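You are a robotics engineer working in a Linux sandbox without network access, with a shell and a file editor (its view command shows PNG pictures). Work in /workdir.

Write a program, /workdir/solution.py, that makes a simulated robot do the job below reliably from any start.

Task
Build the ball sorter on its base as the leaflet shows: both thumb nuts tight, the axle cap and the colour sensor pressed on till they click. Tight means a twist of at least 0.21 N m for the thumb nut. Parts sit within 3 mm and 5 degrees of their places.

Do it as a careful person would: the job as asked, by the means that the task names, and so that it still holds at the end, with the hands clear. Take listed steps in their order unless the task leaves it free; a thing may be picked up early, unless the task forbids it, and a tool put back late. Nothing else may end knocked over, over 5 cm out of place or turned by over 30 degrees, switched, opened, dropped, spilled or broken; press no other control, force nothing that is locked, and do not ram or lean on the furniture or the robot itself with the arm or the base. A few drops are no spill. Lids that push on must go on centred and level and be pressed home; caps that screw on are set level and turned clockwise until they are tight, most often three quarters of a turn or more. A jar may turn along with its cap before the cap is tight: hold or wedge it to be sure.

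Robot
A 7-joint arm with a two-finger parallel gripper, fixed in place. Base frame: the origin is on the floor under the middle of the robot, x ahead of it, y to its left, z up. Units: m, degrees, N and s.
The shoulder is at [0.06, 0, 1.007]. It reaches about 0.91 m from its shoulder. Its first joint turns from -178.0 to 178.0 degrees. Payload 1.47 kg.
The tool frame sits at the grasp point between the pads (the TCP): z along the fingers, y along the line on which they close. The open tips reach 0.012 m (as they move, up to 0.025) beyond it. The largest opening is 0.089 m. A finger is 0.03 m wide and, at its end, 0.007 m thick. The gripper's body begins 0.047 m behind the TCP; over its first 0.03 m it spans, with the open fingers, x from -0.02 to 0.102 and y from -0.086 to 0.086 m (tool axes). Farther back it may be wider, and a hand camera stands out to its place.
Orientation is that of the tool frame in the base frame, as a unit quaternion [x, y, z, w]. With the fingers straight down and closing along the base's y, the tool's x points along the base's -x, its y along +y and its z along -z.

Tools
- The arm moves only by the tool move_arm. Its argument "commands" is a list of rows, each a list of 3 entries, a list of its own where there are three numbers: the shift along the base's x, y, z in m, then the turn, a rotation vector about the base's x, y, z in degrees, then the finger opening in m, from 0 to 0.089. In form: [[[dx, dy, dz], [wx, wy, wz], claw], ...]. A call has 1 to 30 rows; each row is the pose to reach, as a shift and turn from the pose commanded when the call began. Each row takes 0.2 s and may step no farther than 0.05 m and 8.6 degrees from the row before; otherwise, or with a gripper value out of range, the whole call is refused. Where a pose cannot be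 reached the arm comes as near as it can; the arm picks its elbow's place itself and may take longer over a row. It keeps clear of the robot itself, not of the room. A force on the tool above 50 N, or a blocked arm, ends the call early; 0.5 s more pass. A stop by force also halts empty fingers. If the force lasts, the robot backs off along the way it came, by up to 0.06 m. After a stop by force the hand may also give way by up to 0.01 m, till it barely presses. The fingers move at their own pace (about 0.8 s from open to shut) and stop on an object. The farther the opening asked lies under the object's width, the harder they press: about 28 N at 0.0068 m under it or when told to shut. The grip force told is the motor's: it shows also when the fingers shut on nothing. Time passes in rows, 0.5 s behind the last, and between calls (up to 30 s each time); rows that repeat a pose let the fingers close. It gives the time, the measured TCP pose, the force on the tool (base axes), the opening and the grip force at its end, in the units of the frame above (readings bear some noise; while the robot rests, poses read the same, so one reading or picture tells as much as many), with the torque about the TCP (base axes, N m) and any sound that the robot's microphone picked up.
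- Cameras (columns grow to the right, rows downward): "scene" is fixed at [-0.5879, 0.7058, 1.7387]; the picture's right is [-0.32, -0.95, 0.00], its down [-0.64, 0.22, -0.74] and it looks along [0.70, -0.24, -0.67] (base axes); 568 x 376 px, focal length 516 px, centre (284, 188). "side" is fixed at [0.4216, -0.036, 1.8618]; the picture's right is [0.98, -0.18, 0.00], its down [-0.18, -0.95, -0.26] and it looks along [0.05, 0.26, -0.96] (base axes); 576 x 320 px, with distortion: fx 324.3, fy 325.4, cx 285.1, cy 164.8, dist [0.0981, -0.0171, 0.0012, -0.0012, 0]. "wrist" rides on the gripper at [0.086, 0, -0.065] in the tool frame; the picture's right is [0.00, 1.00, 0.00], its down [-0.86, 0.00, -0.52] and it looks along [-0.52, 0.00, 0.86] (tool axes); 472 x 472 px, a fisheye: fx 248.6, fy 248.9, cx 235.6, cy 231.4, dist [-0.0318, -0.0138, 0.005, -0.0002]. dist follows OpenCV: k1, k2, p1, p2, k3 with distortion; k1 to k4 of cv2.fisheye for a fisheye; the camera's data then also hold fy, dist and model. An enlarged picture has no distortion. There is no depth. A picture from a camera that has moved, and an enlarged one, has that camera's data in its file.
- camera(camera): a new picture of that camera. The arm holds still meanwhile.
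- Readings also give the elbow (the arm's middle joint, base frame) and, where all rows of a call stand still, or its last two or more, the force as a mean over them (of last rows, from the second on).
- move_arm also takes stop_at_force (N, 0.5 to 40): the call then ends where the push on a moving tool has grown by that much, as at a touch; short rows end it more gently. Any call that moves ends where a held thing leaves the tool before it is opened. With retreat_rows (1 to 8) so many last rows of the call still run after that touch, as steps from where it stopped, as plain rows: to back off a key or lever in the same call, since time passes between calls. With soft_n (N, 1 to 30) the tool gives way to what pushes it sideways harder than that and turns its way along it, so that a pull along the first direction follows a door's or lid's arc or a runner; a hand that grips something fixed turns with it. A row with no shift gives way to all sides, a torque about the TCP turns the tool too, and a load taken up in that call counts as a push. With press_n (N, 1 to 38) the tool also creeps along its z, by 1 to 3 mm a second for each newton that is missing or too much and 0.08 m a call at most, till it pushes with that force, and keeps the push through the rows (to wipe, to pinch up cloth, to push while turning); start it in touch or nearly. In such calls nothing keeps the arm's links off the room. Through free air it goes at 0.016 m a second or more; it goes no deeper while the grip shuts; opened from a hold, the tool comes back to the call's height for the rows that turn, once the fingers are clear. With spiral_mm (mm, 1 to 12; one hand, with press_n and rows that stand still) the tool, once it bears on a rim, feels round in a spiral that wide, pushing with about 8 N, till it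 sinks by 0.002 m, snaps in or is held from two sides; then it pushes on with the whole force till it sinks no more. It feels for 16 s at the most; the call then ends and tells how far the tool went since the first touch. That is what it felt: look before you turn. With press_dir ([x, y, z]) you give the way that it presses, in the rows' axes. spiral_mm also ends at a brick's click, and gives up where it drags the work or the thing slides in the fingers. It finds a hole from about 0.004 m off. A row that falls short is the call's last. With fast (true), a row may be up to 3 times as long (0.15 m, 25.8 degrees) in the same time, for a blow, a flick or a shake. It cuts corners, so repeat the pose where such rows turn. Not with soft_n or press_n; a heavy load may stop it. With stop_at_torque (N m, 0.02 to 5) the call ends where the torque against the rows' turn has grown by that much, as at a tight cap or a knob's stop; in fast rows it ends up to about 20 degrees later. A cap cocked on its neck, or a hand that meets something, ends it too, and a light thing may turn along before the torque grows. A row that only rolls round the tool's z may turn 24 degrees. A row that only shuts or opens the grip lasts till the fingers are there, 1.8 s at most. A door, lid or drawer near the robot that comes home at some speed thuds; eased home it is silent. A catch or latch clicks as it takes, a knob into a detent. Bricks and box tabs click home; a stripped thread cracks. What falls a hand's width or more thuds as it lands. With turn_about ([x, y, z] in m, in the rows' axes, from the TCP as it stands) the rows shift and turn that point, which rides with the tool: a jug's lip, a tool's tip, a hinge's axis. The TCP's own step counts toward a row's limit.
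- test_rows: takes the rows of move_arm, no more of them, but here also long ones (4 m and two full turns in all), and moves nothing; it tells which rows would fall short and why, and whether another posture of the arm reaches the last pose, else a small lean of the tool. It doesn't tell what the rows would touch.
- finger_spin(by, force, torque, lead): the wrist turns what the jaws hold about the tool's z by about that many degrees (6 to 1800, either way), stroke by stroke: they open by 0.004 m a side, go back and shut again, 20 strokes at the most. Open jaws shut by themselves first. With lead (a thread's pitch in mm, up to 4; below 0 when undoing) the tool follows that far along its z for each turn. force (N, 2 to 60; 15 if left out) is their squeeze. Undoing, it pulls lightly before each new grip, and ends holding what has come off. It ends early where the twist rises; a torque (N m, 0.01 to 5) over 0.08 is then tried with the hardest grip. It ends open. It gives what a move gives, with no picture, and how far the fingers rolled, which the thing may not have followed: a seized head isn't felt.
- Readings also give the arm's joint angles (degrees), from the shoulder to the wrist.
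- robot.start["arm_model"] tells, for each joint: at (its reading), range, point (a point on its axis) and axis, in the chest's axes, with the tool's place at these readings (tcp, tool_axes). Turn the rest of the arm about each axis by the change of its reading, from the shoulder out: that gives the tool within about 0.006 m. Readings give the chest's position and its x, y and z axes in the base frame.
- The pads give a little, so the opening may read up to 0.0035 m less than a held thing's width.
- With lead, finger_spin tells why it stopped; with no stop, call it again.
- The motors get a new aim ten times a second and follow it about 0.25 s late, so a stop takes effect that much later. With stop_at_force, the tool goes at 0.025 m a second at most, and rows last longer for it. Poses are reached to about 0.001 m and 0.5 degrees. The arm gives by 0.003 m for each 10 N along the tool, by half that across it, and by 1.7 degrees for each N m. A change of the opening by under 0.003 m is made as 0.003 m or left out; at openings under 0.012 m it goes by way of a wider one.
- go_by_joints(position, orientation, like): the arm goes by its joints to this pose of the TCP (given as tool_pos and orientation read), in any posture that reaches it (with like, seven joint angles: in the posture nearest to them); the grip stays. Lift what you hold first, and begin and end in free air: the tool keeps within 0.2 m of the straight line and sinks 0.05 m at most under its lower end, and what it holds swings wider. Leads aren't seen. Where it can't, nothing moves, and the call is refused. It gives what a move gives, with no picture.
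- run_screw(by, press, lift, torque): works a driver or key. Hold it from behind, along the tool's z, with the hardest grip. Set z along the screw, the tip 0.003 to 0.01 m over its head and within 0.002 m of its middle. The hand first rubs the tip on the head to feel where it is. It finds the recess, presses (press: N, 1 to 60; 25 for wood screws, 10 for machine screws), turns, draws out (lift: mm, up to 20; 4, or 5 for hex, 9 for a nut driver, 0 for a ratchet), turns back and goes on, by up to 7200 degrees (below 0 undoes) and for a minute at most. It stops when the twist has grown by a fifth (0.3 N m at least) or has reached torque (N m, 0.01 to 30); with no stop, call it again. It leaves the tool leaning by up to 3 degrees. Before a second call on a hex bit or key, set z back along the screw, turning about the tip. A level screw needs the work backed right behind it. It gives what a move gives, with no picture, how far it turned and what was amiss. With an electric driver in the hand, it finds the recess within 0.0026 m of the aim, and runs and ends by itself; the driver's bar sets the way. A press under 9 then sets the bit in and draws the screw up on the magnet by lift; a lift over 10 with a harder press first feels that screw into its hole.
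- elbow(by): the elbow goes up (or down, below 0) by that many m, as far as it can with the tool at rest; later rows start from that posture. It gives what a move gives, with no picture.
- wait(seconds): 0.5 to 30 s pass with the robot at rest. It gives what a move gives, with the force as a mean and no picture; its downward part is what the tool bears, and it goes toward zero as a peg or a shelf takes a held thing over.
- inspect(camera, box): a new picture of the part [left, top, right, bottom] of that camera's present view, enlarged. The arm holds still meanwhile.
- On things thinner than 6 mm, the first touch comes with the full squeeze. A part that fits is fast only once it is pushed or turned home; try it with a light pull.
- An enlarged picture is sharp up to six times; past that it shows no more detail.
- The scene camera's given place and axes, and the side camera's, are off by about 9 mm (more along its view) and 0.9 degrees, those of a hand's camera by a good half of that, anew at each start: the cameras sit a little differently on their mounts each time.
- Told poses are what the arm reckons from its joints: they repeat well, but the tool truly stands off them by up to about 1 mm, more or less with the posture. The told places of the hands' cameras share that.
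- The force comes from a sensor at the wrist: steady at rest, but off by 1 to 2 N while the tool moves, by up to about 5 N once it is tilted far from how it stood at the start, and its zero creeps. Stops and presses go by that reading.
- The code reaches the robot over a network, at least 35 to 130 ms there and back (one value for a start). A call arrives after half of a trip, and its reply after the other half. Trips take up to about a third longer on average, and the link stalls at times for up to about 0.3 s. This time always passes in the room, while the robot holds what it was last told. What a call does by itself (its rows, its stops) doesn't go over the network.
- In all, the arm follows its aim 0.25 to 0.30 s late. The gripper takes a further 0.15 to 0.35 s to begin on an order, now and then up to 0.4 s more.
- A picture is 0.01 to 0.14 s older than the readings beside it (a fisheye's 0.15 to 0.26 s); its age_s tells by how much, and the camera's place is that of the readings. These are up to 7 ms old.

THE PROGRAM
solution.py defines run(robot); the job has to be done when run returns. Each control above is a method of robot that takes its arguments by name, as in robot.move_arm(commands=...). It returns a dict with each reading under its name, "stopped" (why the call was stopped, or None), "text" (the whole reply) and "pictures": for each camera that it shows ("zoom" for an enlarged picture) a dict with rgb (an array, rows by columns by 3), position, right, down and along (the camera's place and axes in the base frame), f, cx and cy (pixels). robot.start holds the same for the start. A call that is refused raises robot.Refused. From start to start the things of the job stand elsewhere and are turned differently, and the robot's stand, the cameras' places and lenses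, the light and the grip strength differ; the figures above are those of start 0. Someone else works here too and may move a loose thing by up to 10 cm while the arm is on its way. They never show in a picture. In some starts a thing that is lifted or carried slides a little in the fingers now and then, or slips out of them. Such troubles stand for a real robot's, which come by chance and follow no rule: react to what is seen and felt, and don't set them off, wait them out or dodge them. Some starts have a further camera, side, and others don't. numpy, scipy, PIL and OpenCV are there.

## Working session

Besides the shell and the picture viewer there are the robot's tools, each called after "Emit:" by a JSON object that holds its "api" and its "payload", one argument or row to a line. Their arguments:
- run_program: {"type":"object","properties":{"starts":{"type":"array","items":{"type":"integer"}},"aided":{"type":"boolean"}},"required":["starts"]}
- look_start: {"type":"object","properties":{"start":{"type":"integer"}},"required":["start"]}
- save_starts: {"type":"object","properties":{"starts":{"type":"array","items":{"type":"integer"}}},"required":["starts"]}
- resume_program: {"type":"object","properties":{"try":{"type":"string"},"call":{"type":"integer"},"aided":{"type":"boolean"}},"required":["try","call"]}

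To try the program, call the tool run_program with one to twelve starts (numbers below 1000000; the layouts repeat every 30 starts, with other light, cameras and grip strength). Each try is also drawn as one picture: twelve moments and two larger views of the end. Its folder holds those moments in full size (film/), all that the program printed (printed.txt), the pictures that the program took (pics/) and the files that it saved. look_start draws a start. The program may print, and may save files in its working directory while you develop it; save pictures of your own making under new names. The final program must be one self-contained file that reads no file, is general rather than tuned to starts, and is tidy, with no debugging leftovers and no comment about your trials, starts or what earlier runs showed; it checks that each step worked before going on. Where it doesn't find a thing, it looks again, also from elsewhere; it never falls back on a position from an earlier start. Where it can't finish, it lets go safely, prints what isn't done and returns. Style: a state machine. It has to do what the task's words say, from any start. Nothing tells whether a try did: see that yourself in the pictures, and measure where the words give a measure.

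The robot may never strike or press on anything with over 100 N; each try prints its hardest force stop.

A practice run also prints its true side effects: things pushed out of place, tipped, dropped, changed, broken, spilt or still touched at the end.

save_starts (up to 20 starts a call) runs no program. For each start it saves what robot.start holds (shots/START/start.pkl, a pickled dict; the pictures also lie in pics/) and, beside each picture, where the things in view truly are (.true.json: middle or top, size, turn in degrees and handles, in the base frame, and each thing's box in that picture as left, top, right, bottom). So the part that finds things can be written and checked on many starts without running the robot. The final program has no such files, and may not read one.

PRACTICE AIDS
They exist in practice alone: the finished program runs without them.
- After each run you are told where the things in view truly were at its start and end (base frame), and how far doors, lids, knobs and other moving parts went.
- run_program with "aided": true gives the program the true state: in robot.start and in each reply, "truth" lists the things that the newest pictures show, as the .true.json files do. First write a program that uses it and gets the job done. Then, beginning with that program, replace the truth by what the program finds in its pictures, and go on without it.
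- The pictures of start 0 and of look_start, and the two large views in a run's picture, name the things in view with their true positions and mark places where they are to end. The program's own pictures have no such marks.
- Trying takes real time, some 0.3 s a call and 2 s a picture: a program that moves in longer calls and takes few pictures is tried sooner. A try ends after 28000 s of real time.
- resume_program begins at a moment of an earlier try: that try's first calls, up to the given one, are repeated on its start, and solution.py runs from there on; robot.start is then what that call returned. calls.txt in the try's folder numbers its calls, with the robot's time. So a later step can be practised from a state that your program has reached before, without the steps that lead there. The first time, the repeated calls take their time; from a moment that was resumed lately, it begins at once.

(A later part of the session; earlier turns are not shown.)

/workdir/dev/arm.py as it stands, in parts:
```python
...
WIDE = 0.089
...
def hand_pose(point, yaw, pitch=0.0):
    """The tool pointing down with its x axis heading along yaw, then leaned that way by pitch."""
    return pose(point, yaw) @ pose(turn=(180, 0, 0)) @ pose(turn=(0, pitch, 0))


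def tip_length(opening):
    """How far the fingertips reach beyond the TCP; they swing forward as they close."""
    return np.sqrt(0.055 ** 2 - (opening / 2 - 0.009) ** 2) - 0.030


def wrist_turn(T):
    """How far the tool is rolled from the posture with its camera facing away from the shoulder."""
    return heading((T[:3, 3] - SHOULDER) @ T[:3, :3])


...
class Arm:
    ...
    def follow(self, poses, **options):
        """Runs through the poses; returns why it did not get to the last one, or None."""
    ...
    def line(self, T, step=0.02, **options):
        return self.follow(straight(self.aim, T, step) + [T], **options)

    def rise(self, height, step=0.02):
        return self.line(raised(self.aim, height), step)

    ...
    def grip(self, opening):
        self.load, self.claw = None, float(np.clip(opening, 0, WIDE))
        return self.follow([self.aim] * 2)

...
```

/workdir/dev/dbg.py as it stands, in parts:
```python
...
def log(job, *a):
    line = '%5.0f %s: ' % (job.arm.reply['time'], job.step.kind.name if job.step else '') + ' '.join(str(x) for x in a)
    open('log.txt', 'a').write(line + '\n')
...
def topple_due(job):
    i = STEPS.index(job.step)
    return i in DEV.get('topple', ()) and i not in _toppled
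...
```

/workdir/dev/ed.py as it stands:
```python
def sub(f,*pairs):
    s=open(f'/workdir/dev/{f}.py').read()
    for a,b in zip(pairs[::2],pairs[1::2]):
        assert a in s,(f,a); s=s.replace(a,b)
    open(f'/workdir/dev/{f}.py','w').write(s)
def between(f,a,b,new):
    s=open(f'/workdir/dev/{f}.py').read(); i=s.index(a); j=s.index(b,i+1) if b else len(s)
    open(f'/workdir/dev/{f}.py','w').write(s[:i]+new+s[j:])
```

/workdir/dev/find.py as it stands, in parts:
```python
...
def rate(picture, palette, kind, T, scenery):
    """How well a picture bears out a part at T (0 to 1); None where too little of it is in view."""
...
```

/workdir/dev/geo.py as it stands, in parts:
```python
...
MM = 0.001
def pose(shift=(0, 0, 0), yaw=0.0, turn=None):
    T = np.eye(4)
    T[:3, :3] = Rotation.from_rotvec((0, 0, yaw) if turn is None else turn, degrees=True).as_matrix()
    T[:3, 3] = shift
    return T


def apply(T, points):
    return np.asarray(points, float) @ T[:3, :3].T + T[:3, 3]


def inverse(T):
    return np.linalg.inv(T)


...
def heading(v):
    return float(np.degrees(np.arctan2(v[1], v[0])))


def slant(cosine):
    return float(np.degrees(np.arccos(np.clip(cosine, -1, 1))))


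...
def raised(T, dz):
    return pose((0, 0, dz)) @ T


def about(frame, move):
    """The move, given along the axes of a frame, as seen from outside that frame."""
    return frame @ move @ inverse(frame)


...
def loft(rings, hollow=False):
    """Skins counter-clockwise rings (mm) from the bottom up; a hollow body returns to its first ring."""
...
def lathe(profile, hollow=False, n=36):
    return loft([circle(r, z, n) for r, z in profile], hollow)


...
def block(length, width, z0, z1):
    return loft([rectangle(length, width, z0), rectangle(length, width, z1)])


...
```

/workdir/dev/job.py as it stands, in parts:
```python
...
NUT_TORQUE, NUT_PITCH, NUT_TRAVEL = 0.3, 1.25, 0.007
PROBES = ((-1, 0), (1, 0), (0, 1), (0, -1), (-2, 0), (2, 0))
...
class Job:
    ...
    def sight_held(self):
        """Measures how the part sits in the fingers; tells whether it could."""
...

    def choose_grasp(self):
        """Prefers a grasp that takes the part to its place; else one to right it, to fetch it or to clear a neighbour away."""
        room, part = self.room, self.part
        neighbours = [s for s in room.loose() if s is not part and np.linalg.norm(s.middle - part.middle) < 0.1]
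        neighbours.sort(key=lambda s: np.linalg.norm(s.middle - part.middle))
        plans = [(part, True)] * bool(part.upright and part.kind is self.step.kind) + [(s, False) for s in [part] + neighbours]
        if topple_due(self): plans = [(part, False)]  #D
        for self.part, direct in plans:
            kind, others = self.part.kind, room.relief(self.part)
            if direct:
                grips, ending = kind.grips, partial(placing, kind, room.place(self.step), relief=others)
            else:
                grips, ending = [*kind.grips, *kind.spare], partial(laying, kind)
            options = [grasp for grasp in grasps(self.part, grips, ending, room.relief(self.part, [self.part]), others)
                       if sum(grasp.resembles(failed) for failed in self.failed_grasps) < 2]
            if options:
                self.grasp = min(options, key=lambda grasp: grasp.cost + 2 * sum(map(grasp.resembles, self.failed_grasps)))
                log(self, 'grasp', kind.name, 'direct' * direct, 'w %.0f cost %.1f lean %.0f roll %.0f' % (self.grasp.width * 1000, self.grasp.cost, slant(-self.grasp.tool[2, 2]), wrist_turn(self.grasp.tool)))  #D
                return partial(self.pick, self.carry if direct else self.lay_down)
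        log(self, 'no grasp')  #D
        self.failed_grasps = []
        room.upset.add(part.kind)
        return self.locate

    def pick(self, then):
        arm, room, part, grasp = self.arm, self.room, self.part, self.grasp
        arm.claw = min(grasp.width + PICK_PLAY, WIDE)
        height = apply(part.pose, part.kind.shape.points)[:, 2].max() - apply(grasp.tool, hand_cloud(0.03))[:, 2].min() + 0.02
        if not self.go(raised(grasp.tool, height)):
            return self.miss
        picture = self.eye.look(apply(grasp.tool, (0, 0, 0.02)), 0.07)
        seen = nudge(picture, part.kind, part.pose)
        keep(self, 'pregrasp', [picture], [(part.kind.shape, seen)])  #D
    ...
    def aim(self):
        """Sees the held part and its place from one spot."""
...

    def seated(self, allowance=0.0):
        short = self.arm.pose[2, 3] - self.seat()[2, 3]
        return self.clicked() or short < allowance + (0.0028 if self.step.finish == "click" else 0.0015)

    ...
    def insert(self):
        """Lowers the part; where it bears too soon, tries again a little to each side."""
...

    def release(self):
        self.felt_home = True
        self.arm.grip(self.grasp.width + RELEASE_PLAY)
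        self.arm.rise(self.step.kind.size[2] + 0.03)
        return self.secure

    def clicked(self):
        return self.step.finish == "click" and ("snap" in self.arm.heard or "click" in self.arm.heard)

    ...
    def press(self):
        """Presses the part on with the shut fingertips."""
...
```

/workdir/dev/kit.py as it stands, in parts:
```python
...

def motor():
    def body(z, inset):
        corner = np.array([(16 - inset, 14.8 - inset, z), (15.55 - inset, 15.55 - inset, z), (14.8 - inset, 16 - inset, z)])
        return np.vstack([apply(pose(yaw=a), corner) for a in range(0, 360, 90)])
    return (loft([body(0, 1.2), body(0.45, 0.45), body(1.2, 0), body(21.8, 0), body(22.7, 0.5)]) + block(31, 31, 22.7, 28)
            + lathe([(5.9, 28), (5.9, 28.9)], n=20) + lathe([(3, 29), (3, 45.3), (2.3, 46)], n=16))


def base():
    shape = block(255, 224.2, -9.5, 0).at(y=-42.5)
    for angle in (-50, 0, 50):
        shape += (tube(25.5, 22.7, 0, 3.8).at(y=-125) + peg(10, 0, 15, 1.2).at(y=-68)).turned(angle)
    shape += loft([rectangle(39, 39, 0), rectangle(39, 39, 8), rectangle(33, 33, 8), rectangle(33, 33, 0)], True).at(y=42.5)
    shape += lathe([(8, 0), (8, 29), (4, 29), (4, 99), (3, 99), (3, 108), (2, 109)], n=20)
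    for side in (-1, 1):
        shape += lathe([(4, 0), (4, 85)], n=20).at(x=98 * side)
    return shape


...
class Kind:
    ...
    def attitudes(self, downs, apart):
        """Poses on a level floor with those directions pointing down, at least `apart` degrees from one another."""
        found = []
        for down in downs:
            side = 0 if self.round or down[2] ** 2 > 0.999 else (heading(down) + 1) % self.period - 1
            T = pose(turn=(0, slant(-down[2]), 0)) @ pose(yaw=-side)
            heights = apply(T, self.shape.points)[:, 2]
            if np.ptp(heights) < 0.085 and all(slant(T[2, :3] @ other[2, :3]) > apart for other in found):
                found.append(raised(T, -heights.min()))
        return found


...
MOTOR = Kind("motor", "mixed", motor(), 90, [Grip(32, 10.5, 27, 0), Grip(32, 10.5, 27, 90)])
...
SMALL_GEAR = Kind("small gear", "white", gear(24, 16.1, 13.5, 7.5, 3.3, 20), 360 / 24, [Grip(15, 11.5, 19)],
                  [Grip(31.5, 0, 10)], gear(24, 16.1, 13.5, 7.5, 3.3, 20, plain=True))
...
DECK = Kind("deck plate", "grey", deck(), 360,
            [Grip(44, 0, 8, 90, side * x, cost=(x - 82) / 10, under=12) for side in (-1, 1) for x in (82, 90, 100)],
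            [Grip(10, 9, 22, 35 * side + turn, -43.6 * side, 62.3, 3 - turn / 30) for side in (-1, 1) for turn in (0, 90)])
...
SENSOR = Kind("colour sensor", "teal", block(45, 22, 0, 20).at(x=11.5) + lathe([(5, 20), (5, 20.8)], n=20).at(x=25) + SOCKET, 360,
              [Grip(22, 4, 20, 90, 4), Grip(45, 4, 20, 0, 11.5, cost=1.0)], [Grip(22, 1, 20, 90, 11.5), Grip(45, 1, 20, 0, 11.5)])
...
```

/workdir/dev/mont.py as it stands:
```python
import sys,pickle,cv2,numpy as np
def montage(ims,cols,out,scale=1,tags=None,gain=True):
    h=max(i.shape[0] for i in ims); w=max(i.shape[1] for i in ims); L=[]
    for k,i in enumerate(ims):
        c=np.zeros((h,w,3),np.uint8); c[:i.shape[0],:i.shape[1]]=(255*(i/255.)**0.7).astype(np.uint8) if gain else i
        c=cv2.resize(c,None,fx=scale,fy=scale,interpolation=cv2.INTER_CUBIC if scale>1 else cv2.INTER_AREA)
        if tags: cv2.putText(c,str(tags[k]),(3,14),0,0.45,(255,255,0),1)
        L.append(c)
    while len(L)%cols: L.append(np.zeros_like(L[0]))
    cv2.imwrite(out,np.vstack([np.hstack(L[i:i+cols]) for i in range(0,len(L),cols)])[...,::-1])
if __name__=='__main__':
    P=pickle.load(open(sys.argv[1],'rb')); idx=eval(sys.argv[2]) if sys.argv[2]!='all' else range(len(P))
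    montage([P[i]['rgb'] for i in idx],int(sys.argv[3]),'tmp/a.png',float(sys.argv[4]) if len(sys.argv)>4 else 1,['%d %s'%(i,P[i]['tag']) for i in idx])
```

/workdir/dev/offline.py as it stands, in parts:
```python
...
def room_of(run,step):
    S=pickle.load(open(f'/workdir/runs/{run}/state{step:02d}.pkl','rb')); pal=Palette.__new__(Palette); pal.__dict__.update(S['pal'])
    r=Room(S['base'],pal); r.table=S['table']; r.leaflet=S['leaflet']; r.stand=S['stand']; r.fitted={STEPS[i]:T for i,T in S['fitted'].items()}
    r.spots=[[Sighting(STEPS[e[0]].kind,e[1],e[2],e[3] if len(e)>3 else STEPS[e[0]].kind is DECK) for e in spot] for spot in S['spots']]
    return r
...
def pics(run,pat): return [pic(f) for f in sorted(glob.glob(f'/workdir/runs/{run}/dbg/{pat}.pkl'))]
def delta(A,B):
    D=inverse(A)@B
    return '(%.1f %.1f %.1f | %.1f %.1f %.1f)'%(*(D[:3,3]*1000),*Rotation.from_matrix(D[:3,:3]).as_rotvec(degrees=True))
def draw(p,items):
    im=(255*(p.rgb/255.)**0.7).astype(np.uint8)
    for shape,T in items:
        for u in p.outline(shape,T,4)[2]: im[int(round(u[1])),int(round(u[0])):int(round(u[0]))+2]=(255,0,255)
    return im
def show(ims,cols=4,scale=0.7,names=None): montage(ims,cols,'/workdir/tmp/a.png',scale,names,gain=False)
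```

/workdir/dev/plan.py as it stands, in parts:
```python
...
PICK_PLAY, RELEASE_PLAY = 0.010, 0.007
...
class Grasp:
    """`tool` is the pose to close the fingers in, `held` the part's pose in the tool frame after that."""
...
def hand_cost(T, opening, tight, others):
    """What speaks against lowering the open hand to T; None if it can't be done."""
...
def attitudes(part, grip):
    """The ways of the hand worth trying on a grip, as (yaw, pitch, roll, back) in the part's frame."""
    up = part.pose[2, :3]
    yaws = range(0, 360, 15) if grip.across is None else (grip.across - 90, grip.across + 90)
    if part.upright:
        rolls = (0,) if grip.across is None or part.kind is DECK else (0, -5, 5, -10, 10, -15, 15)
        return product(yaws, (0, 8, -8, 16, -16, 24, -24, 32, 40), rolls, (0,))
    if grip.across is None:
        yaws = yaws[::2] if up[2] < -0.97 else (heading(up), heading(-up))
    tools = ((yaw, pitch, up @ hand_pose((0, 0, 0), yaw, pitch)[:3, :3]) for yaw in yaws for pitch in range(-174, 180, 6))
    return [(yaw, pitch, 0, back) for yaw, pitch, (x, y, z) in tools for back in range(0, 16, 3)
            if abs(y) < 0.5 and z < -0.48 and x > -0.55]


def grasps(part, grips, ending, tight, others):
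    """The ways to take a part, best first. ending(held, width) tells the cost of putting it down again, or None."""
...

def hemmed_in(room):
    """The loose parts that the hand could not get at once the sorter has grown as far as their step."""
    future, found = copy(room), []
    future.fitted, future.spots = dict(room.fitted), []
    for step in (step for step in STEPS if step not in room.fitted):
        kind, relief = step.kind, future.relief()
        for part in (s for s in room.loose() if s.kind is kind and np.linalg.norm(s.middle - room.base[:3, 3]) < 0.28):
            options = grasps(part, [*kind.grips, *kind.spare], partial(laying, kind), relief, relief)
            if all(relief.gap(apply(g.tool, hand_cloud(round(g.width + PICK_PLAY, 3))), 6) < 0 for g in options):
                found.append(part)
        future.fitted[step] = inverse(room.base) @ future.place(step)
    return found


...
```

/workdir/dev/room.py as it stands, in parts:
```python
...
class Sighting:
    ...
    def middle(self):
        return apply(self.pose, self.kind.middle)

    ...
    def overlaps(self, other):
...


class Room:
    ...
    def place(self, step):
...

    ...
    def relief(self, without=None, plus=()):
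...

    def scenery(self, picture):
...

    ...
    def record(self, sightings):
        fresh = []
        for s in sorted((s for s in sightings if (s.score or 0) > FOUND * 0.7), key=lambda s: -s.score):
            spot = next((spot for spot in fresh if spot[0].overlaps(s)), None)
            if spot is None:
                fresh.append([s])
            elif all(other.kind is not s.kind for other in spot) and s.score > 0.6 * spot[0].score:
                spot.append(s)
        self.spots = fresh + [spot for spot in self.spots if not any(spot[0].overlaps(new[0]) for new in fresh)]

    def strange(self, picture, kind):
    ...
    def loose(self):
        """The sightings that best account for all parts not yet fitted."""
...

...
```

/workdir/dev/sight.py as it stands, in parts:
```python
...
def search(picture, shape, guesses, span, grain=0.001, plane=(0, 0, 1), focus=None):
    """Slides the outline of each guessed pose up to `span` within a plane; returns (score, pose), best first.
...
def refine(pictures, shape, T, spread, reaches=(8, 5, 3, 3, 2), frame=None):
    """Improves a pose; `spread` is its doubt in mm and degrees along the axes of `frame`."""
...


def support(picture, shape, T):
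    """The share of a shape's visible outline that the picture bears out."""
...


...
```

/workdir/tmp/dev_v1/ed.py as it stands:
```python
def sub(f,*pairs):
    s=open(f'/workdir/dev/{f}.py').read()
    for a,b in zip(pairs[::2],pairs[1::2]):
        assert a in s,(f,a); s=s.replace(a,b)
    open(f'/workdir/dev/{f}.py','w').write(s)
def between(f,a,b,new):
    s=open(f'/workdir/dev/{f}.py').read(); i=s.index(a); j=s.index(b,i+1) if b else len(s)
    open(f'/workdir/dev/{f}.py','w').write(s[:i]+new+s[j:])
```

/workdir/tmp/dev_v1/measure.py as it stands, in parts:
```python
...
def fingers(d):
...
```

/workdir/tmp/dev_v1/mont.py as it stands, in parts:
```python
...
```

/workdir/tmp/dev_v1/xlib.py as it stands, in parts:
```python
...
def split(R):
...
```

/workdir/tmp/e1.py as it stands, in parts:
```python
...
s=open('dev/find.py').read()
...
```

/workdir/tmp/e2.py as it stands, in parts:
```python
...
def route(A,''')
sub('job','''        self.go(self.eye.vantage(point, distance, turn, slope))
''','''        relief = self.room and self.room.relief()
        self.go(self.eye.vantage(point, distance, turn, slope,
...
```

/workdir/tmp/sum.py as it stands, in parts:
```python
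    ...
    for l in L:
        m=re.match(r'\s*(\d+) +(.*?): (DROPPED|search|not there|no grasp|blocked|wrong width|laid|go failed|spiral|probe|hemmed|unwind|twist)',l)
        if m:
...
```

```bash
cd /workdir && cat tmp/q1.py | head -30; python3 - <<'E'
import sys; sys.path.insert(0,'dev')
from offline import *
for k in (0,1,2,3,4,11,12,13,14,15,16,17,18):
    r=room_of('030_start3',k)
    print(k,[(s.kind.name,round(float(s.score),2)) for spot in r.spots for s in spot if np.linalg.norm(s.middle[:2]-((0.265,0.477) if k<10 else (0.756,-0.027)))<0.02],end='; ')
ims=[]
for run in ('030_start17','030_start22','030_start24'):
    p=pics(run,'*motor_held')[0]
    ims.append(cv2.resize(draw(p,[(MOTOR.shape,p.info['poses'][0])]),None,fx=1.15,fy=1.15))
show(ims,3,1.0)
E
grep -h "motor: \(pre\|held\|verify\|insert\)" runs/030_start{17,22,24}/log.txt | cut -c1-180
```

```text
import sys; sys.path.insert(0,'/workdir/dev')
from offline import *
import collections,re
kinds={s.kind.name.replace(' ',''):s.kind for s in STEPS}
def truth(D,kind,T):
    th=D['pic'].get('truth')
    if not th: return None
    if isinstance(th,dict): th=th.get('things') or sum((v if isinstance(v,list) else v.get('things',[]) for v in th.values()),[])
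    th=[t for t in th if t['name'].split()[-1]==kind.name.split()[-1] and ('gear' not in kind.name or t['name']==kind.name)]
    if not th: return None
    m=apply(T,kind.middle); t=min(th,key=lambda t:np.linalg.norm(t['centre']-m))
    return (t['centre']-m)*1000,t
R=collections.defaultdict(list)
for run in sorted(glob.glob('/workdir/runs/%s_*'%sys.argv[1])):
    fs=sorted(glob.glob(run+'/dbg/*.pkl')); ver=[]; held=[]
    for f in fs:
        m=re.match(r'\d+_(\w+)_(held|verify|pregrasp)',f.split('/')[-1])
        if not m: continue
        D=pickle.load(open(f,'rb')); k=kinds[m[1]]; t=truth(D,k,D['poses'][0])
        if t is None or t[1]['tilt']%180>1: continue
        if m[2]=='verify': ver.append(t[0]); 
        if m[2]=='held': held.append((k.name.split()[-1] if 'chute' in k.name or 'cup' in k.name else k.name,t[0],D['pic']['tool']))
    off=np.mean(ver,0); print(run[-8:],'verify mean',off.round(2),'sd',np.std(ver,0).round(2))
    E=[]
    for n,d,tool in held:
        e=(d-off); e=np.r_[e@tool[:3,0],e@tool[:3,1],e[2]]; R[n].append(e); E.append(e)
    print('   held-verify in tool x,y, z up',np.mean(E,0).round(2),np.std(E,0).round(2))
for n,v in R.items(): print(n,len(v),np.mean(v,0).round(2),np.std(v,0).round(2))
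0 [('green chute', 0.76)]; 1 [('green chute', 0.76)]; 2 [('green chute', 0.79)]; 3 [('green chute', 0.23)]; 4 [('green chute', 0.23)]; 11 [('feed tube', 0.65)]; 12 [('feed tube', 0.65)]; 13 [('feed tube', 0.65)]; 14 [('feed tube', 0.65)]; 15 [('feed tube', 0.65)]; 16 [('sensor bracket', 0.29)]; 17 [('sensor bracket', 0.29)]; 18 [('sensor bracket', 0.29)];   129 motor: pre (0.1 -0.3 0.0 | 0.0 0.0 0.0) sup 0.69 J [29.7, -5.4, 20.1, 147.8, 3.0, 37.5, -26.7]
  141 motor: held (-0.9 0.2 0.1 | -0.0 -0.2 0.2) sup 0.61 0.61 TRUE d [3.1, 1.3, 0.4] tilt 0
  146 motor: insert entry 8.0 (-0.7 0.1 -5.8 | -0.0 -0.2 0.1) F [-0.5, 0.2, -0.8] stopped in row 12: t base (0.3 0.4 0.4 | 0.0 0.0 0.0) 0.73
  169 motor: verify (0.1 -0.2 0.0 | 0.0 0.0 0.4) sup 0.66 TRUE d [1.6, -0.1, -0.7] tilt 0
  136 motor: pre (-0.4 0.1 0.0 | 0.0 0.0 -0.1) sup 0.58 J [65.6, -0.9, 7.0, 143.1, -0.1, 37.8, -22.4]
  147 motor: held (-1.6 0.8 2.3 | 0.0 -0.5 -0.5) sup 0.42 0.55 0.56 TRUE d [-0.0, 0.9, 2.3] tilt 0
  154 motor: insert entry 8.0 (0.4 -0.0 -7.3 | 0.2 0.1 0.1) F [-0.6, -0.3, 1.0] stopped in row 12: t base (-0.4 0.1 -0.6 | 0.0 0.0 -0.1) 0.67
  178 motor: verify (0.3 -0.4 0.0 | 0.0 0.0 -0.5) sup 0.64 TRUE d [-1.4, -0.9, 0.0] tilt 0
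  134 motor: pre (-0.3 -0.2 0.0 | 0.0 0.0 0.0) sup 0.69 J [32.3, 9.2, 38.7, 133.0, -9.0, 40.0, 5.7]
  146 motor: held (-0.2 -0.3 0.1 | -0.0 -0.8 0.2) sup 0.58 0.61 0.61 TRUE d [1.1, -0.3, -0.2] tilt 0
  152 motor: insert entry 8.0 (0.2 0.2 -6.9 | 0.1 -0.2 0.2) F [-0.3, -0.4, -0.9] stopped in row 10: t base (0.0 0.0 -0.3 | 0.0 0.0 -0.0) 0.77
  160 motor: verify (0.0 -0.2 0.0 | 0.0 0.0 -0.0) sup 0.72 TRUE d [0.2, -0.4, 0.0] tilt 0
```

View /workdir/tmp/a.png

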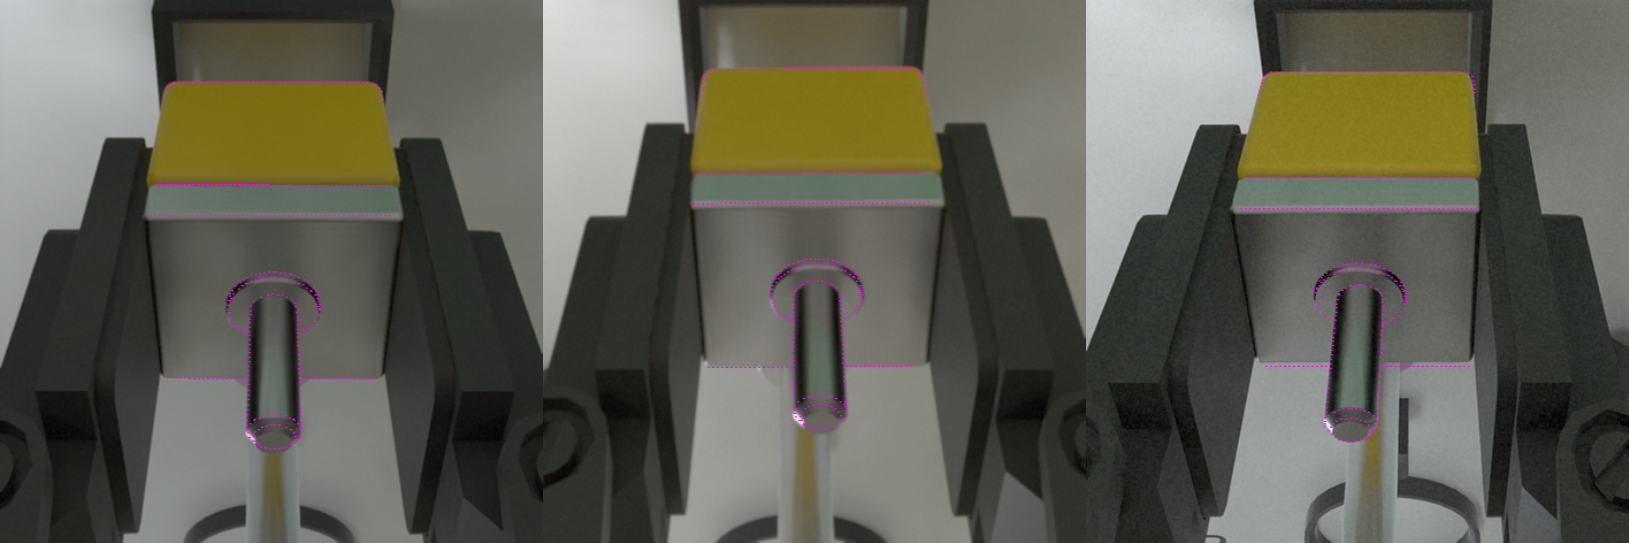

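```bash
cd /workdir && python3 tmp/q1.py 030 | grep -v "^_*start\|^[0-9]*_start" | cut -c1-120
```

```text
   held-verify in tool x,y, z up [0.56 0.01 0.16] [0.46 0.28 0.38]
   held-verify in tool x,y, z up [ 0.2  -0.11 -0.05] [0.43 0.47 0.33]
   held-verify in tool x,y, z up [ 0.4  -0.23  0.28] [0.48 0.31 0.4 ]
   held-verify in tool x,y, z up [ 0.39 -0.08  0.22] [0.35 0.43 0.3 ]
   held-verify in tool x,y, z up [-0.01 -0.06 -0.32] [0.44 0.25 0.72]
   held-verify in tool x,y, z up [ 0.18  0.   -0.15] [0.31 0.41 0.36]
   held-verify in tool x,y, z up [ 0.24  0.07 -0.1 ] [0.33 0.33 0.3 ]
   held-verify in tool x,y, z up [ 0.09 -0.07 -0.11] [0.43 0.32 0.33]
motor 8 [0.79 0.03 0.53] [0.56 0.34 0.61]
large gear 8 [ 0.11 -0.11 -0.18] [0.21 0.36 0.42]
small gear 8 [0.34 0.08 0.11] [0.37 0.39 0.49]
chute 27 [ 0.31 -0.2   0.01] [0.4  0.3  0.35]
cup 24 [0.32 0.02 0.1 ] [0.5  0.34 0.36]
pillar 17 [ 0.17  0.2  -0.03] [0.34 0.25 0.28]
deck plate 10 [ 0.32 -0.45 -0.28] [0.22 0.39 0.5 ]
pocket disc 7 [-0.13 -0.15 -0.13] [0.14 0.21 0.23]
sensor bracket 7 [-0.04 -0.04 -0.33] [0.32 0.34 0.42]
feed tube 5 [ 0.34  0.16 -0.  ] [0.63 0.24 0.66]
hopper 6 [-0.03 -0.11 -0.25] [0.28 0.33 0.37]
```

```bash
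cd /workdir && cat > tmp/m5.py <<'E'
import sys; sys.path.insert(0,'dev')
from offline import *
def mk(v):
    w,h,pw,pt,br,bt,st,c=v
    def body(z, inset):
        corner = np.array([(w - inset, w-c - inset, z), (w-.375*c - inset, w-.375*c - inset, z), (w-c - inset, w - inset, z)])
        return np.vstack([apply(pose(yaw=a), corner) for a in range(0, 360, 90)])
    return (loft([body(0, c), body(.375*c, .375*c), body(c, 0), body(h-0.9, 0), body(h, 0.5)]) + block(2*pw, 2*pw, h, pt)
            + lathe([(br, pt), (br, bt)], n=20) + lathe([(3, 29), (3, st-.7), (2.3, st)], n=16))
P=[]
for run in sorted(glob.glob('runs/030*')+glob.glob('runs/022*')):
    p=pics(run[5:],'*motor_held')[0]
    P.append((p,p.tool@p.info['held'],p.tool@pose((0,0,tip_length(p.info['opening'])-0.008))))
def ev(v,verbose=False):
    S=mk(v); out=[]; X=[]
    for p,T0,pads in P:
        T=search(p,S,[T0],0.003,0.0004,pads[:3,2])[0][1]
        T=refine([p],S,T,(1,.5,.15,.2,.4,1),(6,4,3,2),pads); out.append(support(p,S,T)); X.append((inverse(pads)@T)[0,3]*1000)
    if verbose: print(np.round(v,2),np.round(out,2),np.mean(out).round(3),'x',np.mean(X).round(2))
    return np.mean(out)
v=np.array([16,22.7,15.5,28,5.9,28.9,46,1.2]); best=ev(v,True)
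for step in (0.5,0.25,0.25):
    for i in range(8):
        for d in (step,-step):
            u=v.copy(); u[i]+=d; s=ev(u)
            if s>best+0.002: v,best=u,s; break
    ev(v,True)
E
OMP_NUM_THREADS=1 python3 tmp/m5.py
```

```text
[16.  22.7 15.5 28.   5.9 28.9 46.   1.2] [0.53 0.44 0.57 0.62 0.6  0.54 0.57 0.58 0.61 0.57 0.42 0.58 0.59 0.61] 0.56 x -0.44
[16.  22.2 15.5 28.   5.9 28.9 45.5  1.2] [0.67 0.6  0.68 0.71 0.69 0.64 0.67 0.68 0.73 0.66 0.62 0.67 0.71 0.69] 0.673 x -0.43
[16.   22.2  15.5  28.    5.65 28.65 45.5   1.45] [0.68 0.6  0.7  0.74 0.72 0.67 0.68 0.69 0.7  0.7  0.61 0.69 0.74 0.72] 0.689 x -0.24
[16.   22.2  15.5  28.    5.65 28.65 45.5   1.45] [0.68 0.6  0.7  0.74 0.72 0.67 0.68 0.69 0.7  0.7  0.61 0.69 0.74 0.72] 0.689 x -0.24
```

```bash
cd /workdir && cat > tmp/w4.py <<'E'
import sys; sys.path.insert(0,'dev')
from offline import *
ims=[]
for step,pat,name in ((2,'*smallgear_locate','green chute'),(15,'*axlecap_locate','feed tube')):
    r=room_of('030_start3',step); s=next(s for s in r.loose() if s.kind.name==name)
    for p in pics('030_start3',pat):
        sc=rate(p,r.palette,s.kind,s.pose,r.scenery(p)); print(p.name,sc)
        if sc is not None: ims.append(draw(p,[(s.kind.shape,s.pose)]))
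show(ims,4,0.8)
E
python3 tmp/w4.py
```

```text
012_smallgear_locate None
013_smallgear_locate None
103_axlecap_locate 0.4868592852933586
104_axlecap_locate None
106_axlecap_locate 0.5421890205463089
107_axlecap_locate None
108_axlecap_locate None
109_axlecap_locate None
```

View /workdir/tmp/a.png

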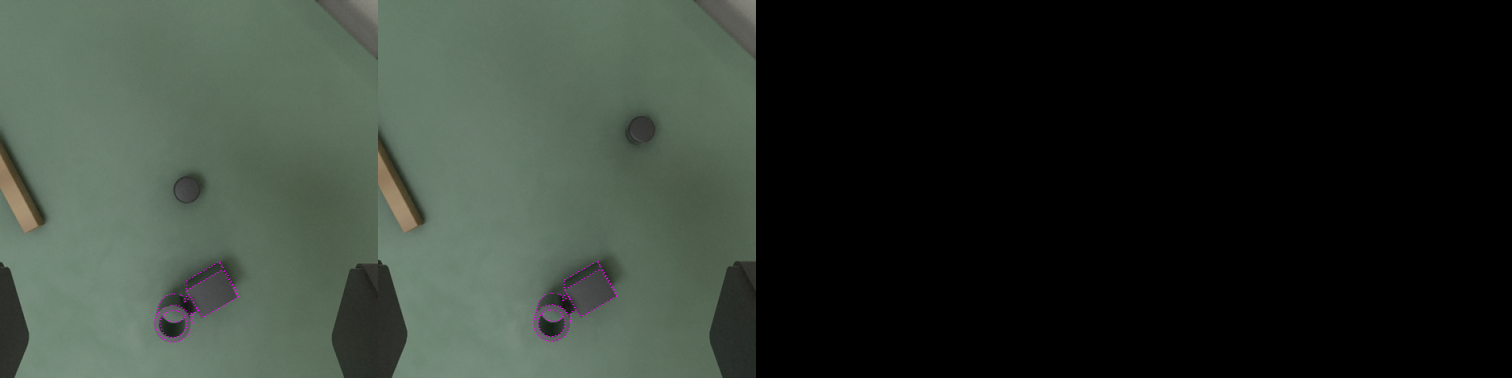

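```bash
cd /workdir && cat > tmp/e3.py <<'E'
import sys; sys.path.insert(0,'dev')
from ed import *
between('kit','def motor():','def base():','''def motor():
    def body(z, inset):
        corner = np.array([(16 - inset, 14.55 - inset, z), (15.45 - inset, 15.45 - inset, z), (14.55 - inset, 16 - inset, z)])
        return np.vstack([apply(pose(yaw=a), corner) for a in range(0, 360, 90)])
    return (loft([body(0, 1.45), body(0.55, 0.55), body(1.45, 0), body(21.3, 0), body(22.2, 0.5)]) + block(31, 31, 22.2, 28)
            + lathe([(5.65, 28), (5.65, 28.65)], n=20) + lathe([(3, 29), (3, 44.8), (2.3, 45.5)], n=16))


''')
sub('kit','''            if np.ptp(heights) < 0.085 and all(''','''            likely = np.ptp(heights) < 0.085 and (T[2, 2] > 0 or self.size.max() < 0.2)
            if likely and all(''')
sub('room','''        self.spots = fresh + [spot for spot in self.spots if not any(spot[0].overlaps(new[0]) for new in fresh)]
''','''        fresh = [new for new in fresh if not any(new[0].overlaps(old[0]) and new[0].score < 0.8 * old[0].score for old in self.spots)]
        self.spots = fresh + [old for old in self.spots if not any(new[0].overlaps(old[0]) for new in fresh)]
''')
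sub('plan','''        rolls = (0,) if grip.across is None or part.kind is DECK else (0, -5, 5, -10, 10, -15, 15)
''','''        rolls = [roll for roll in (0, -5, 5, -10, 10, -15, 15) if abs(roll) * grip.width <= 360]
        rolls = (0,) if grip.across is None or part.kind is DECK else rolls
''',
'''            options = grasps(part, [*kind.grips, *kind.spare], partial(laying, kind), relief, relief)
''','''            options = grasps(part, [*kind.grips, *kind.spare], partial(laying, kind), future.relief(plus=[part]), relief)
''',
'''def hemmed_in(room):''','''def pinches(part, tight, others):
    """Ways to shut the fingers on a part across any direction, which turns it square to them."""
    points, options = apply(part.pose, part.kind.shape.points), []
    for yaw, pitch in product(range(0, 360, 10), range(-24, 41, 8)):
        tool = hand_pose(np.r_[part.middle[:2], points[:, 2].min() + 0.002 + 0.015 * abs(np.sin(np.radians(pitch)))], yaw, pitch)
        span = apply(inverse(tool), points)[:, 1]
        width = np.ptp(span)
        if width + PICK_PLAY < WIDE:
            tool = tool @ pose((0, span.min() + width / 2, -tip_length(0)))
            cost = hand_cost(tool, width + PICK_PLAY, tight, others)
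            if cost is not None:
                options.append(Grasp(tool, inverse(tool) @ part.pose, width, cost + abs(pitch) / 8 + width / 0.01))
    return options


def hemmed_in(room):''')
between('job','    def choose_grasp(self):','    def pick(self','''    def choose_grasp(self):
        """Prefers a grasp that takes the part to its place; else one to right it, fetch it, clear a neighbour or turn it."""
        room, part = self.room, self.part
        neighbours = [s for s in room.loose() if s is not part and np.linalg.norm(s.middle - part.middle) < 0.1]
        neighbours.sort(key=lambda s: np.linalg.norm(s.middle - part.middle))
        plans = [(part, "fit")] * bool(part.upright and part.kind is self.step.kind) + [(s, "move") for s in [part] + neighbours]
        if topple_due(self): plans = [(part, "move")]  #D
        for self.part, purpose in plans + [(part, "turn")]:
            kind, reliefs = self.part.kind, (room.relief(self.part, [self.part]), room.relief(self.part))
            if purpose == "fit":
                options = grasps(self.part, kind.grips, partial(placing, kind, room.place(self.step), relief=reliefs[1]), *reliefs)
            elif purpose == "move":
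                options = grasps(self.part, [*kind.grips, *kind.spare], partial(laying, kind), *reliefs)
            else:
                options = pinches(self.part, *reliefs)
            options = [grasp for grasp in options if sum(map(grasp.resembles, self.failed_grasps)) < 2]
            if options:
                self.grasp = min(options, key=lambda grasp: grasp.cost + 2 * sum(map(grasp.resembles, self.failed_grasps)))
                log(self, 'grasp', kind.name, purpose, 'w %.0f cost %.1f lean %.0f roll %.0f' % (self.grasp.width * 1000, self.grasp.cost, slant(-self.grasp.tool[2, 2]), wrist_turn(self.grasp.tool)))  #D
                return partial(self.pick, self.carry if purpose == "fit" else self.lay_down)
        log(self, 'no grasp')  #D
        self.failed_grasps = []
        room.upset.add(part.kind)
        return self.locate

''')
between('job','    def seated(self','    def release(self','''    def seated(self):
        return self.clicked() or self.arm.pose[2, 3] - self.seat()[2, 3] < (0.0028 if self.step.finish == "click" else 0.0015)

    def lower(self, seat, start):
        """Goes down from a height over the seat till the part bears, slowly where it enters and where it lands."""
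        entered, light = max(start - 0.01, 0.005), self.step.finish == "rest"
        heights = np.r_[np.arange(start, entered, -0.0015), np.arange(entered, 0.005, -0.002 if self.step.kind is DECK else -0.004),
                        np.arange(min(start, 0.005), 0 if light else -0.016, -0.0012), [0.0] * light]
        self.arm.follow([raised(seat, height) for height in heights], stop_at_force=4 if self.step.kind is DECK else 12)

    def insert(self):
        """Lowers the part; a gear that lands on the other's teeth is rocked into mesh."""
        arm, goal, seat = self.arm, self.room.base @ self.goal, self.seat()
        entry = self.entry - (NUT_TRAVEL if self.step.finish == "screw" else 0)
        arm.line(raised(seat, entry + 0.006))
        self.lower(seat, entry + 0.004)
        log(self, 'insert entry %.1f' % (entry * 1000), delta(seat, arm.pose), 'F', arm.reply['wrist_force'], (arm.reply['stopped'] or '')[:20], self.note)  #D
        if not self.seated() and self.step.kind is SMALL_GEAR:
            arm.press(6, [about(goal, pose(yaw=yaw)) @ arm.aim for yaw in (0, 3, 6, 9, 6, 3, 0, -3, -6, -9, -6, -3, 0, 0)])
            log(self, 'twist', delta(seat, arm.pose))  #D
        return self.wiggle if self.step.kind is DECK else self.probe

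    def wiggle(self):
        """Works the deck plate down in small circles, too lightly to tip it in the fingers."""
        arm, seat = self.arm, self.seat()
        for widest in (1.5, 2.0, 2.5, 3.0):
            if self.seated():
                break
            centre = raised(seat, arm.aim[2, 3] - seat[2, 3])
            circle = [apply(pose(yaw=30 * k), (widest * MM * min(k / 8, 1), 0, 0)) for k in range(27)] + [(0, 0, 0)] * 2
            arm.press(3.5, [pose(shift) @ centre for shift in circle])
            log(self, 'wiggle', delta(seat, arm.pose), arm.reply['wrist_force'], arm.reply['ft_torque'])  #D
        return self.feel

    def probe(self):
        """Where the part bears too soon, tries again a little to each side."""
        arm, seat = self.arm, self.seat()
        for x, y in PROBES:
            if self.seated():
                break
            beside = pose(apply(pose(yaw=heading(seat[:, 1]) + 90), (x * MM, y * MM, 0))) @ seat
            height = arm.pose[2, 3] - seat[2, 3] + 0.003
            arm.follow([raised(arm.aim, 0.003), raised(beside, height), raised(beside, height)])
            self.lower(beside, height)
            log(self, 'probe', x, y, delta(seat, arm.pose))  #D
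        return self.release if self.seated() else self.feel

    def feel(self):
        """Looks whether the part is home, before and after feeling round in a spiral; else lifts it off for a new aim."""
        arm = self.arm
        for spiral in (False, True):
            if spiral:
                arm.press(12, spiral_mm=3)
                log(self, 'spiral', delta(self.seat(), arm.pose))  #D
            self.sight_held()
            offset = inverse(self.seat() @ self.held) @ arm.pose @ self.held
            log(self, 'offset', delta(np.eye(4), offset))  #D
            if self.clicked() or (offset[2, 3] < 0.003 and slant(offset[2, 2]) < 5):
                return self.release
            if slant(offset[2, 2]) > 3.5:
                break
        self.jams += 1
        arm.rise(self.entry + 0.014 - min(offset[2, 3], arm.pose[2, 3] - self.seat()[2, 3]), 0.008)
        return self.carry if self.jams < 3 else self.lay_down

''')
E
python3 tmp/e3.py; sed -i "s/|hemmed|unwind|twist)/|hemmed|twist|wiggle)/" tmp/sum.py; cat > tmp/w3.py <<'E'
import sys; sys.path.insert(0,'dev')
from offline import *
print(len(DECK.rests),len(DECK.tilts))
for f in sorted(glob.glob('runs/030*/state11.pkl')):
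    run=f.split('/')[1]; r=room_of(run,11); t=time.time()
    print(run,[h.kind.name for h in hemmed_in(r)],'%.0fs'%(time.time()-t))
r=room_of('030_start25',17); s=next(s for s in r.loose() if s.kind is SENSOR)
for dy in (0,-0.008,-0.015):
    s.pose=pose(r.base[:3,1]*dy)@s.pose
    G=pinches(s,r.relief(s,[s]),r.relief(s)); g=min(G,key=lambda g:g.cost,default=None)
    print(len(G),g and (g.cost,g.width,slant(-g.tool[2,2]),heading((inverse(r.base)@g.tool)[:,0])))
E
OMP_NUM_THREADS=1 python3 tmp/w3.py; python3 dev/build.py resume 030_start17 11 '{"until":12}'
```

```text
1 9
030_start11 [] 3s
030_start13 [] 5s
030_start17 [] 2s
030_start19 [] 2s
030_start22 [] 4s
030_start24 [] 3s
030_start25 ['colour sensor'] 4s
030_start3 ['colour sensor'] 2s
6 (np.float64(5.894035241257365), np.float64(0.03833229693800089), 8.537736462515939e-07, 115.0952393830199)
2 (np.float64(6.713009257093217), np.float64(0.04931842872845438), 0.0, 85.0952393830199)
0 None
time 623.2
['335 623.2 s move_arm', '336 623.3 s inspect']
```

Emit:
{"api": "resume_program", "payload": {
  "try": "030_start17",
  "call": 336,
  "aided": true
}}

```text
start 17: the program ran to its end; ended at 688 s after 25 calls; force stops 0; side effects: none; picture: runs/031_start17/film.png
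truly, at the start (base frame, m): motor middle [0.302, 0.283, 0.763], turned 164.0 degrees; small gear middle [0.321, 0.512, 0.75], turned -100.0 degrees; large gear middle [0.162, 0.404, 0.761], turned 75.0 degrees; chute middle [0.242, 0.743, 0.769], turned 38.0 degrees; catch cup middle [0.636, 0.146, 0.754], turned -40.0 degrees; chute middle [0.503, 0.546, 0.769], turned 41.0 degrees; catch cup middle [0.359, 0.171, 0.754], turned 180.0 degrees; chute middle [0.05, 0.551, 0.769], turned 96.0 degrees; catch cup middle [0.663, 0.04, 0.754], turned -164.0 degrees; pillar middle [0.409, 0.477, 0.771], turned -73.0 degrees; pillar middle [0.282, 0.441, 0.771], turned 11.0 degrees; deck plate middle [0.884, 0.179, 0.763], turned 33.0 degrees; pocket disc middle [0.403, 0.6, 0.754], turned 135.0 degrees; feed tube middle [0.695, -0.07, 0.763], turned -154.0 degrees; hopper middle [0.373, 0.771, 0.761], turned 110.0 degrees; sensor bracket middle [0.578, 0.458, 0.76], turned -67.0 degrees
truly, at the end (base frame, m): motor middle [0.548, 0.38, 0.775], turned 136.0 degrees; small gear middle [0.549, 0.38, 0.791], turned -131.0 degrees; large gear middle [0.518, 0.35, 0.802], turned 26.0 degrees; chute middle [0.451, 0.355, 0.781], turned 176.0 degrees; catch cup middle [0.394, 0.359, 0.766], turned -44.0 degrees; chute middle [0.471, 0.302, 0.781], turned -135.0 degrees; catch cup middle [0.431, 0.261, 0.766], turned 180.0 degrees; chute middle [0.524, 0.283, 0.781], turned -84.0 degrees; catch cup middle [0.53, 0.226, 0.766], turned -84.0 degrees; pillar middle [0.588, 0.281, 0.783], turned -103.0 degrees; pillar middle [0.449, 0.419, 0.783], turned -3.0 degrees; deck plate middle [0.525, 0.356, 0.825], turned -44.0 degrees; pocket disc middle [0.403, 0.6, 0.754],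 turned 135.0 degrees; feed tube middle [0.695, -0.07, 0.763], turned -154.0 degrees; hopper middle [0.373, 0.771, 0.761], turned 110.0 degrees; sensor bracket middle [0.578, 0.458, 0.76], turned -67.0 degrees
```

```bash
cd /workdir && cut -c1-200 runs/031_start17/log.txt; tail -12 runs/031_start17/calls.txt
```

```text
  623    ! 1.97 times; it has an f, cx and cy of its own
  634 deck plate: at [0.883 0.178 0.761] tilt 5 free [('deck plate', 0.46)] TRUE d [1.0, 0.8, 1.8] tilt 6
  634 deck plate: grasp deck plate fit w 44 cost 7.5 lean 12 roll 25
  640 deck plate: pre (-1.2 1.4 -0.1 | -0.0 -0.0 0.5) sup 0.50 J [-2.9, 63.8, 23.8, 48.5, -19.0, 60.1, -18.1]
  651 deck plate: held (2.0 -0.1 -2.9 | 0.0 -0.9 0.1) sup 0.41 0.63 TRUE d [2.6, -0.1, 0.0] tilt 2
  658 deck plate: insert entry 47.0 (6.6 -0.6 -21.4 | -0.1 -0.0 0.1) F [0.3, 1.0, -1.2] stopped in row 20: t base (-0.2 -0.5 0.0 | 0.0 0.0 -0.0) 0.68
  664 deck plate: wiggle (2.7 -0.9 -8.0 | 0.3 -0.0 0.1) [2.3, 3.1, -0.1] [0.08, 0.09, 0.01]
  671 deck plate: wiggle (1.7 -0.5 -6.6 | 0.3 0.1 0.0) [2.7, 4.7, 0.9] [-0.02, -0.05, -0.02]
  677 deck plate: wiggle (0.5 -0.1 -2.8 | -0.2 0.1 -0.2) [1.8, 5.0, -0.2] [-0.11, -0.13, 0.01]
  684 deck plate: wiggle (-1.1 0.9 1.0 | -0.1 0.1 -0.3) [0.5, 4.7, -0.4] [-0.11, -0.05, 0.25]
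  684 deck plate: held (0.1 0.3 -0.1 | 0.0 0.3 -0.1) sup 0.70 0.76 TRUE d [2.3, -0.0, -0.5] tilt 0
  684 deck plate: offset (-0.6 -0.5 -0.3 | -0.2 -0.5 0.4)
  688 deck plate: verify (-0.1 -1.0 0.0 | 0.0 0.0 0.4) sup 0.66 TRUE d [2.8, 0.1, -0.8] tilt 0
350 651.5 s inspect
351 652.0 s inspect
352 653.4 s move_arm
353 657.9 s move_arm
354 664.3 s move_arm
355 670.7 s move_arm
356 677.1 s move_arm
357 683.5 s move_arm
358 683.6 s inspect
359 686.3 s move_arm
360 687.7 s move_arm
361 687.8 s inspect
```

```bash
cd /workdir && python3 - <<'E'
import sys; sys.path.insert(0,'dev')
from ed import *
between('job','''        for widest in (1.5''','''            log(self, 'wiggle\'''','''        for force, widest in ((4, 1.5), (5, 2.0), (6, 2.0), (6, 3.0)):
            if self.seated():
                break
            circle = [apply(pose(yaw=30 * k), (widest * MM * min(k / 8, 1), 0, 0)) for k in range(27)] + [(0, 0, 0)] * 2
            arm.press(force, [pose(shift) @ arm.aim for shift in circle])
''')
sub('job','''        arm, seat = self.arm, self.seat()
        for force, widest''','''        arm = self.arm
        for force, widest''',"log(self, 'wiggle', delta(seat,","log(self, 'wiggle', delta(self.seat(),")
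E
python3 dev/build.py resume 030_start13 11 '{"until":12}'
```

```text
time 582.4
['291 582.4 s move_arm', '292 582.6 s inspect']
```

```bash
cd /workdir && python3 dev/build.py && cp solution.py tmp/sol_032.py
```

```text
(no output)
```

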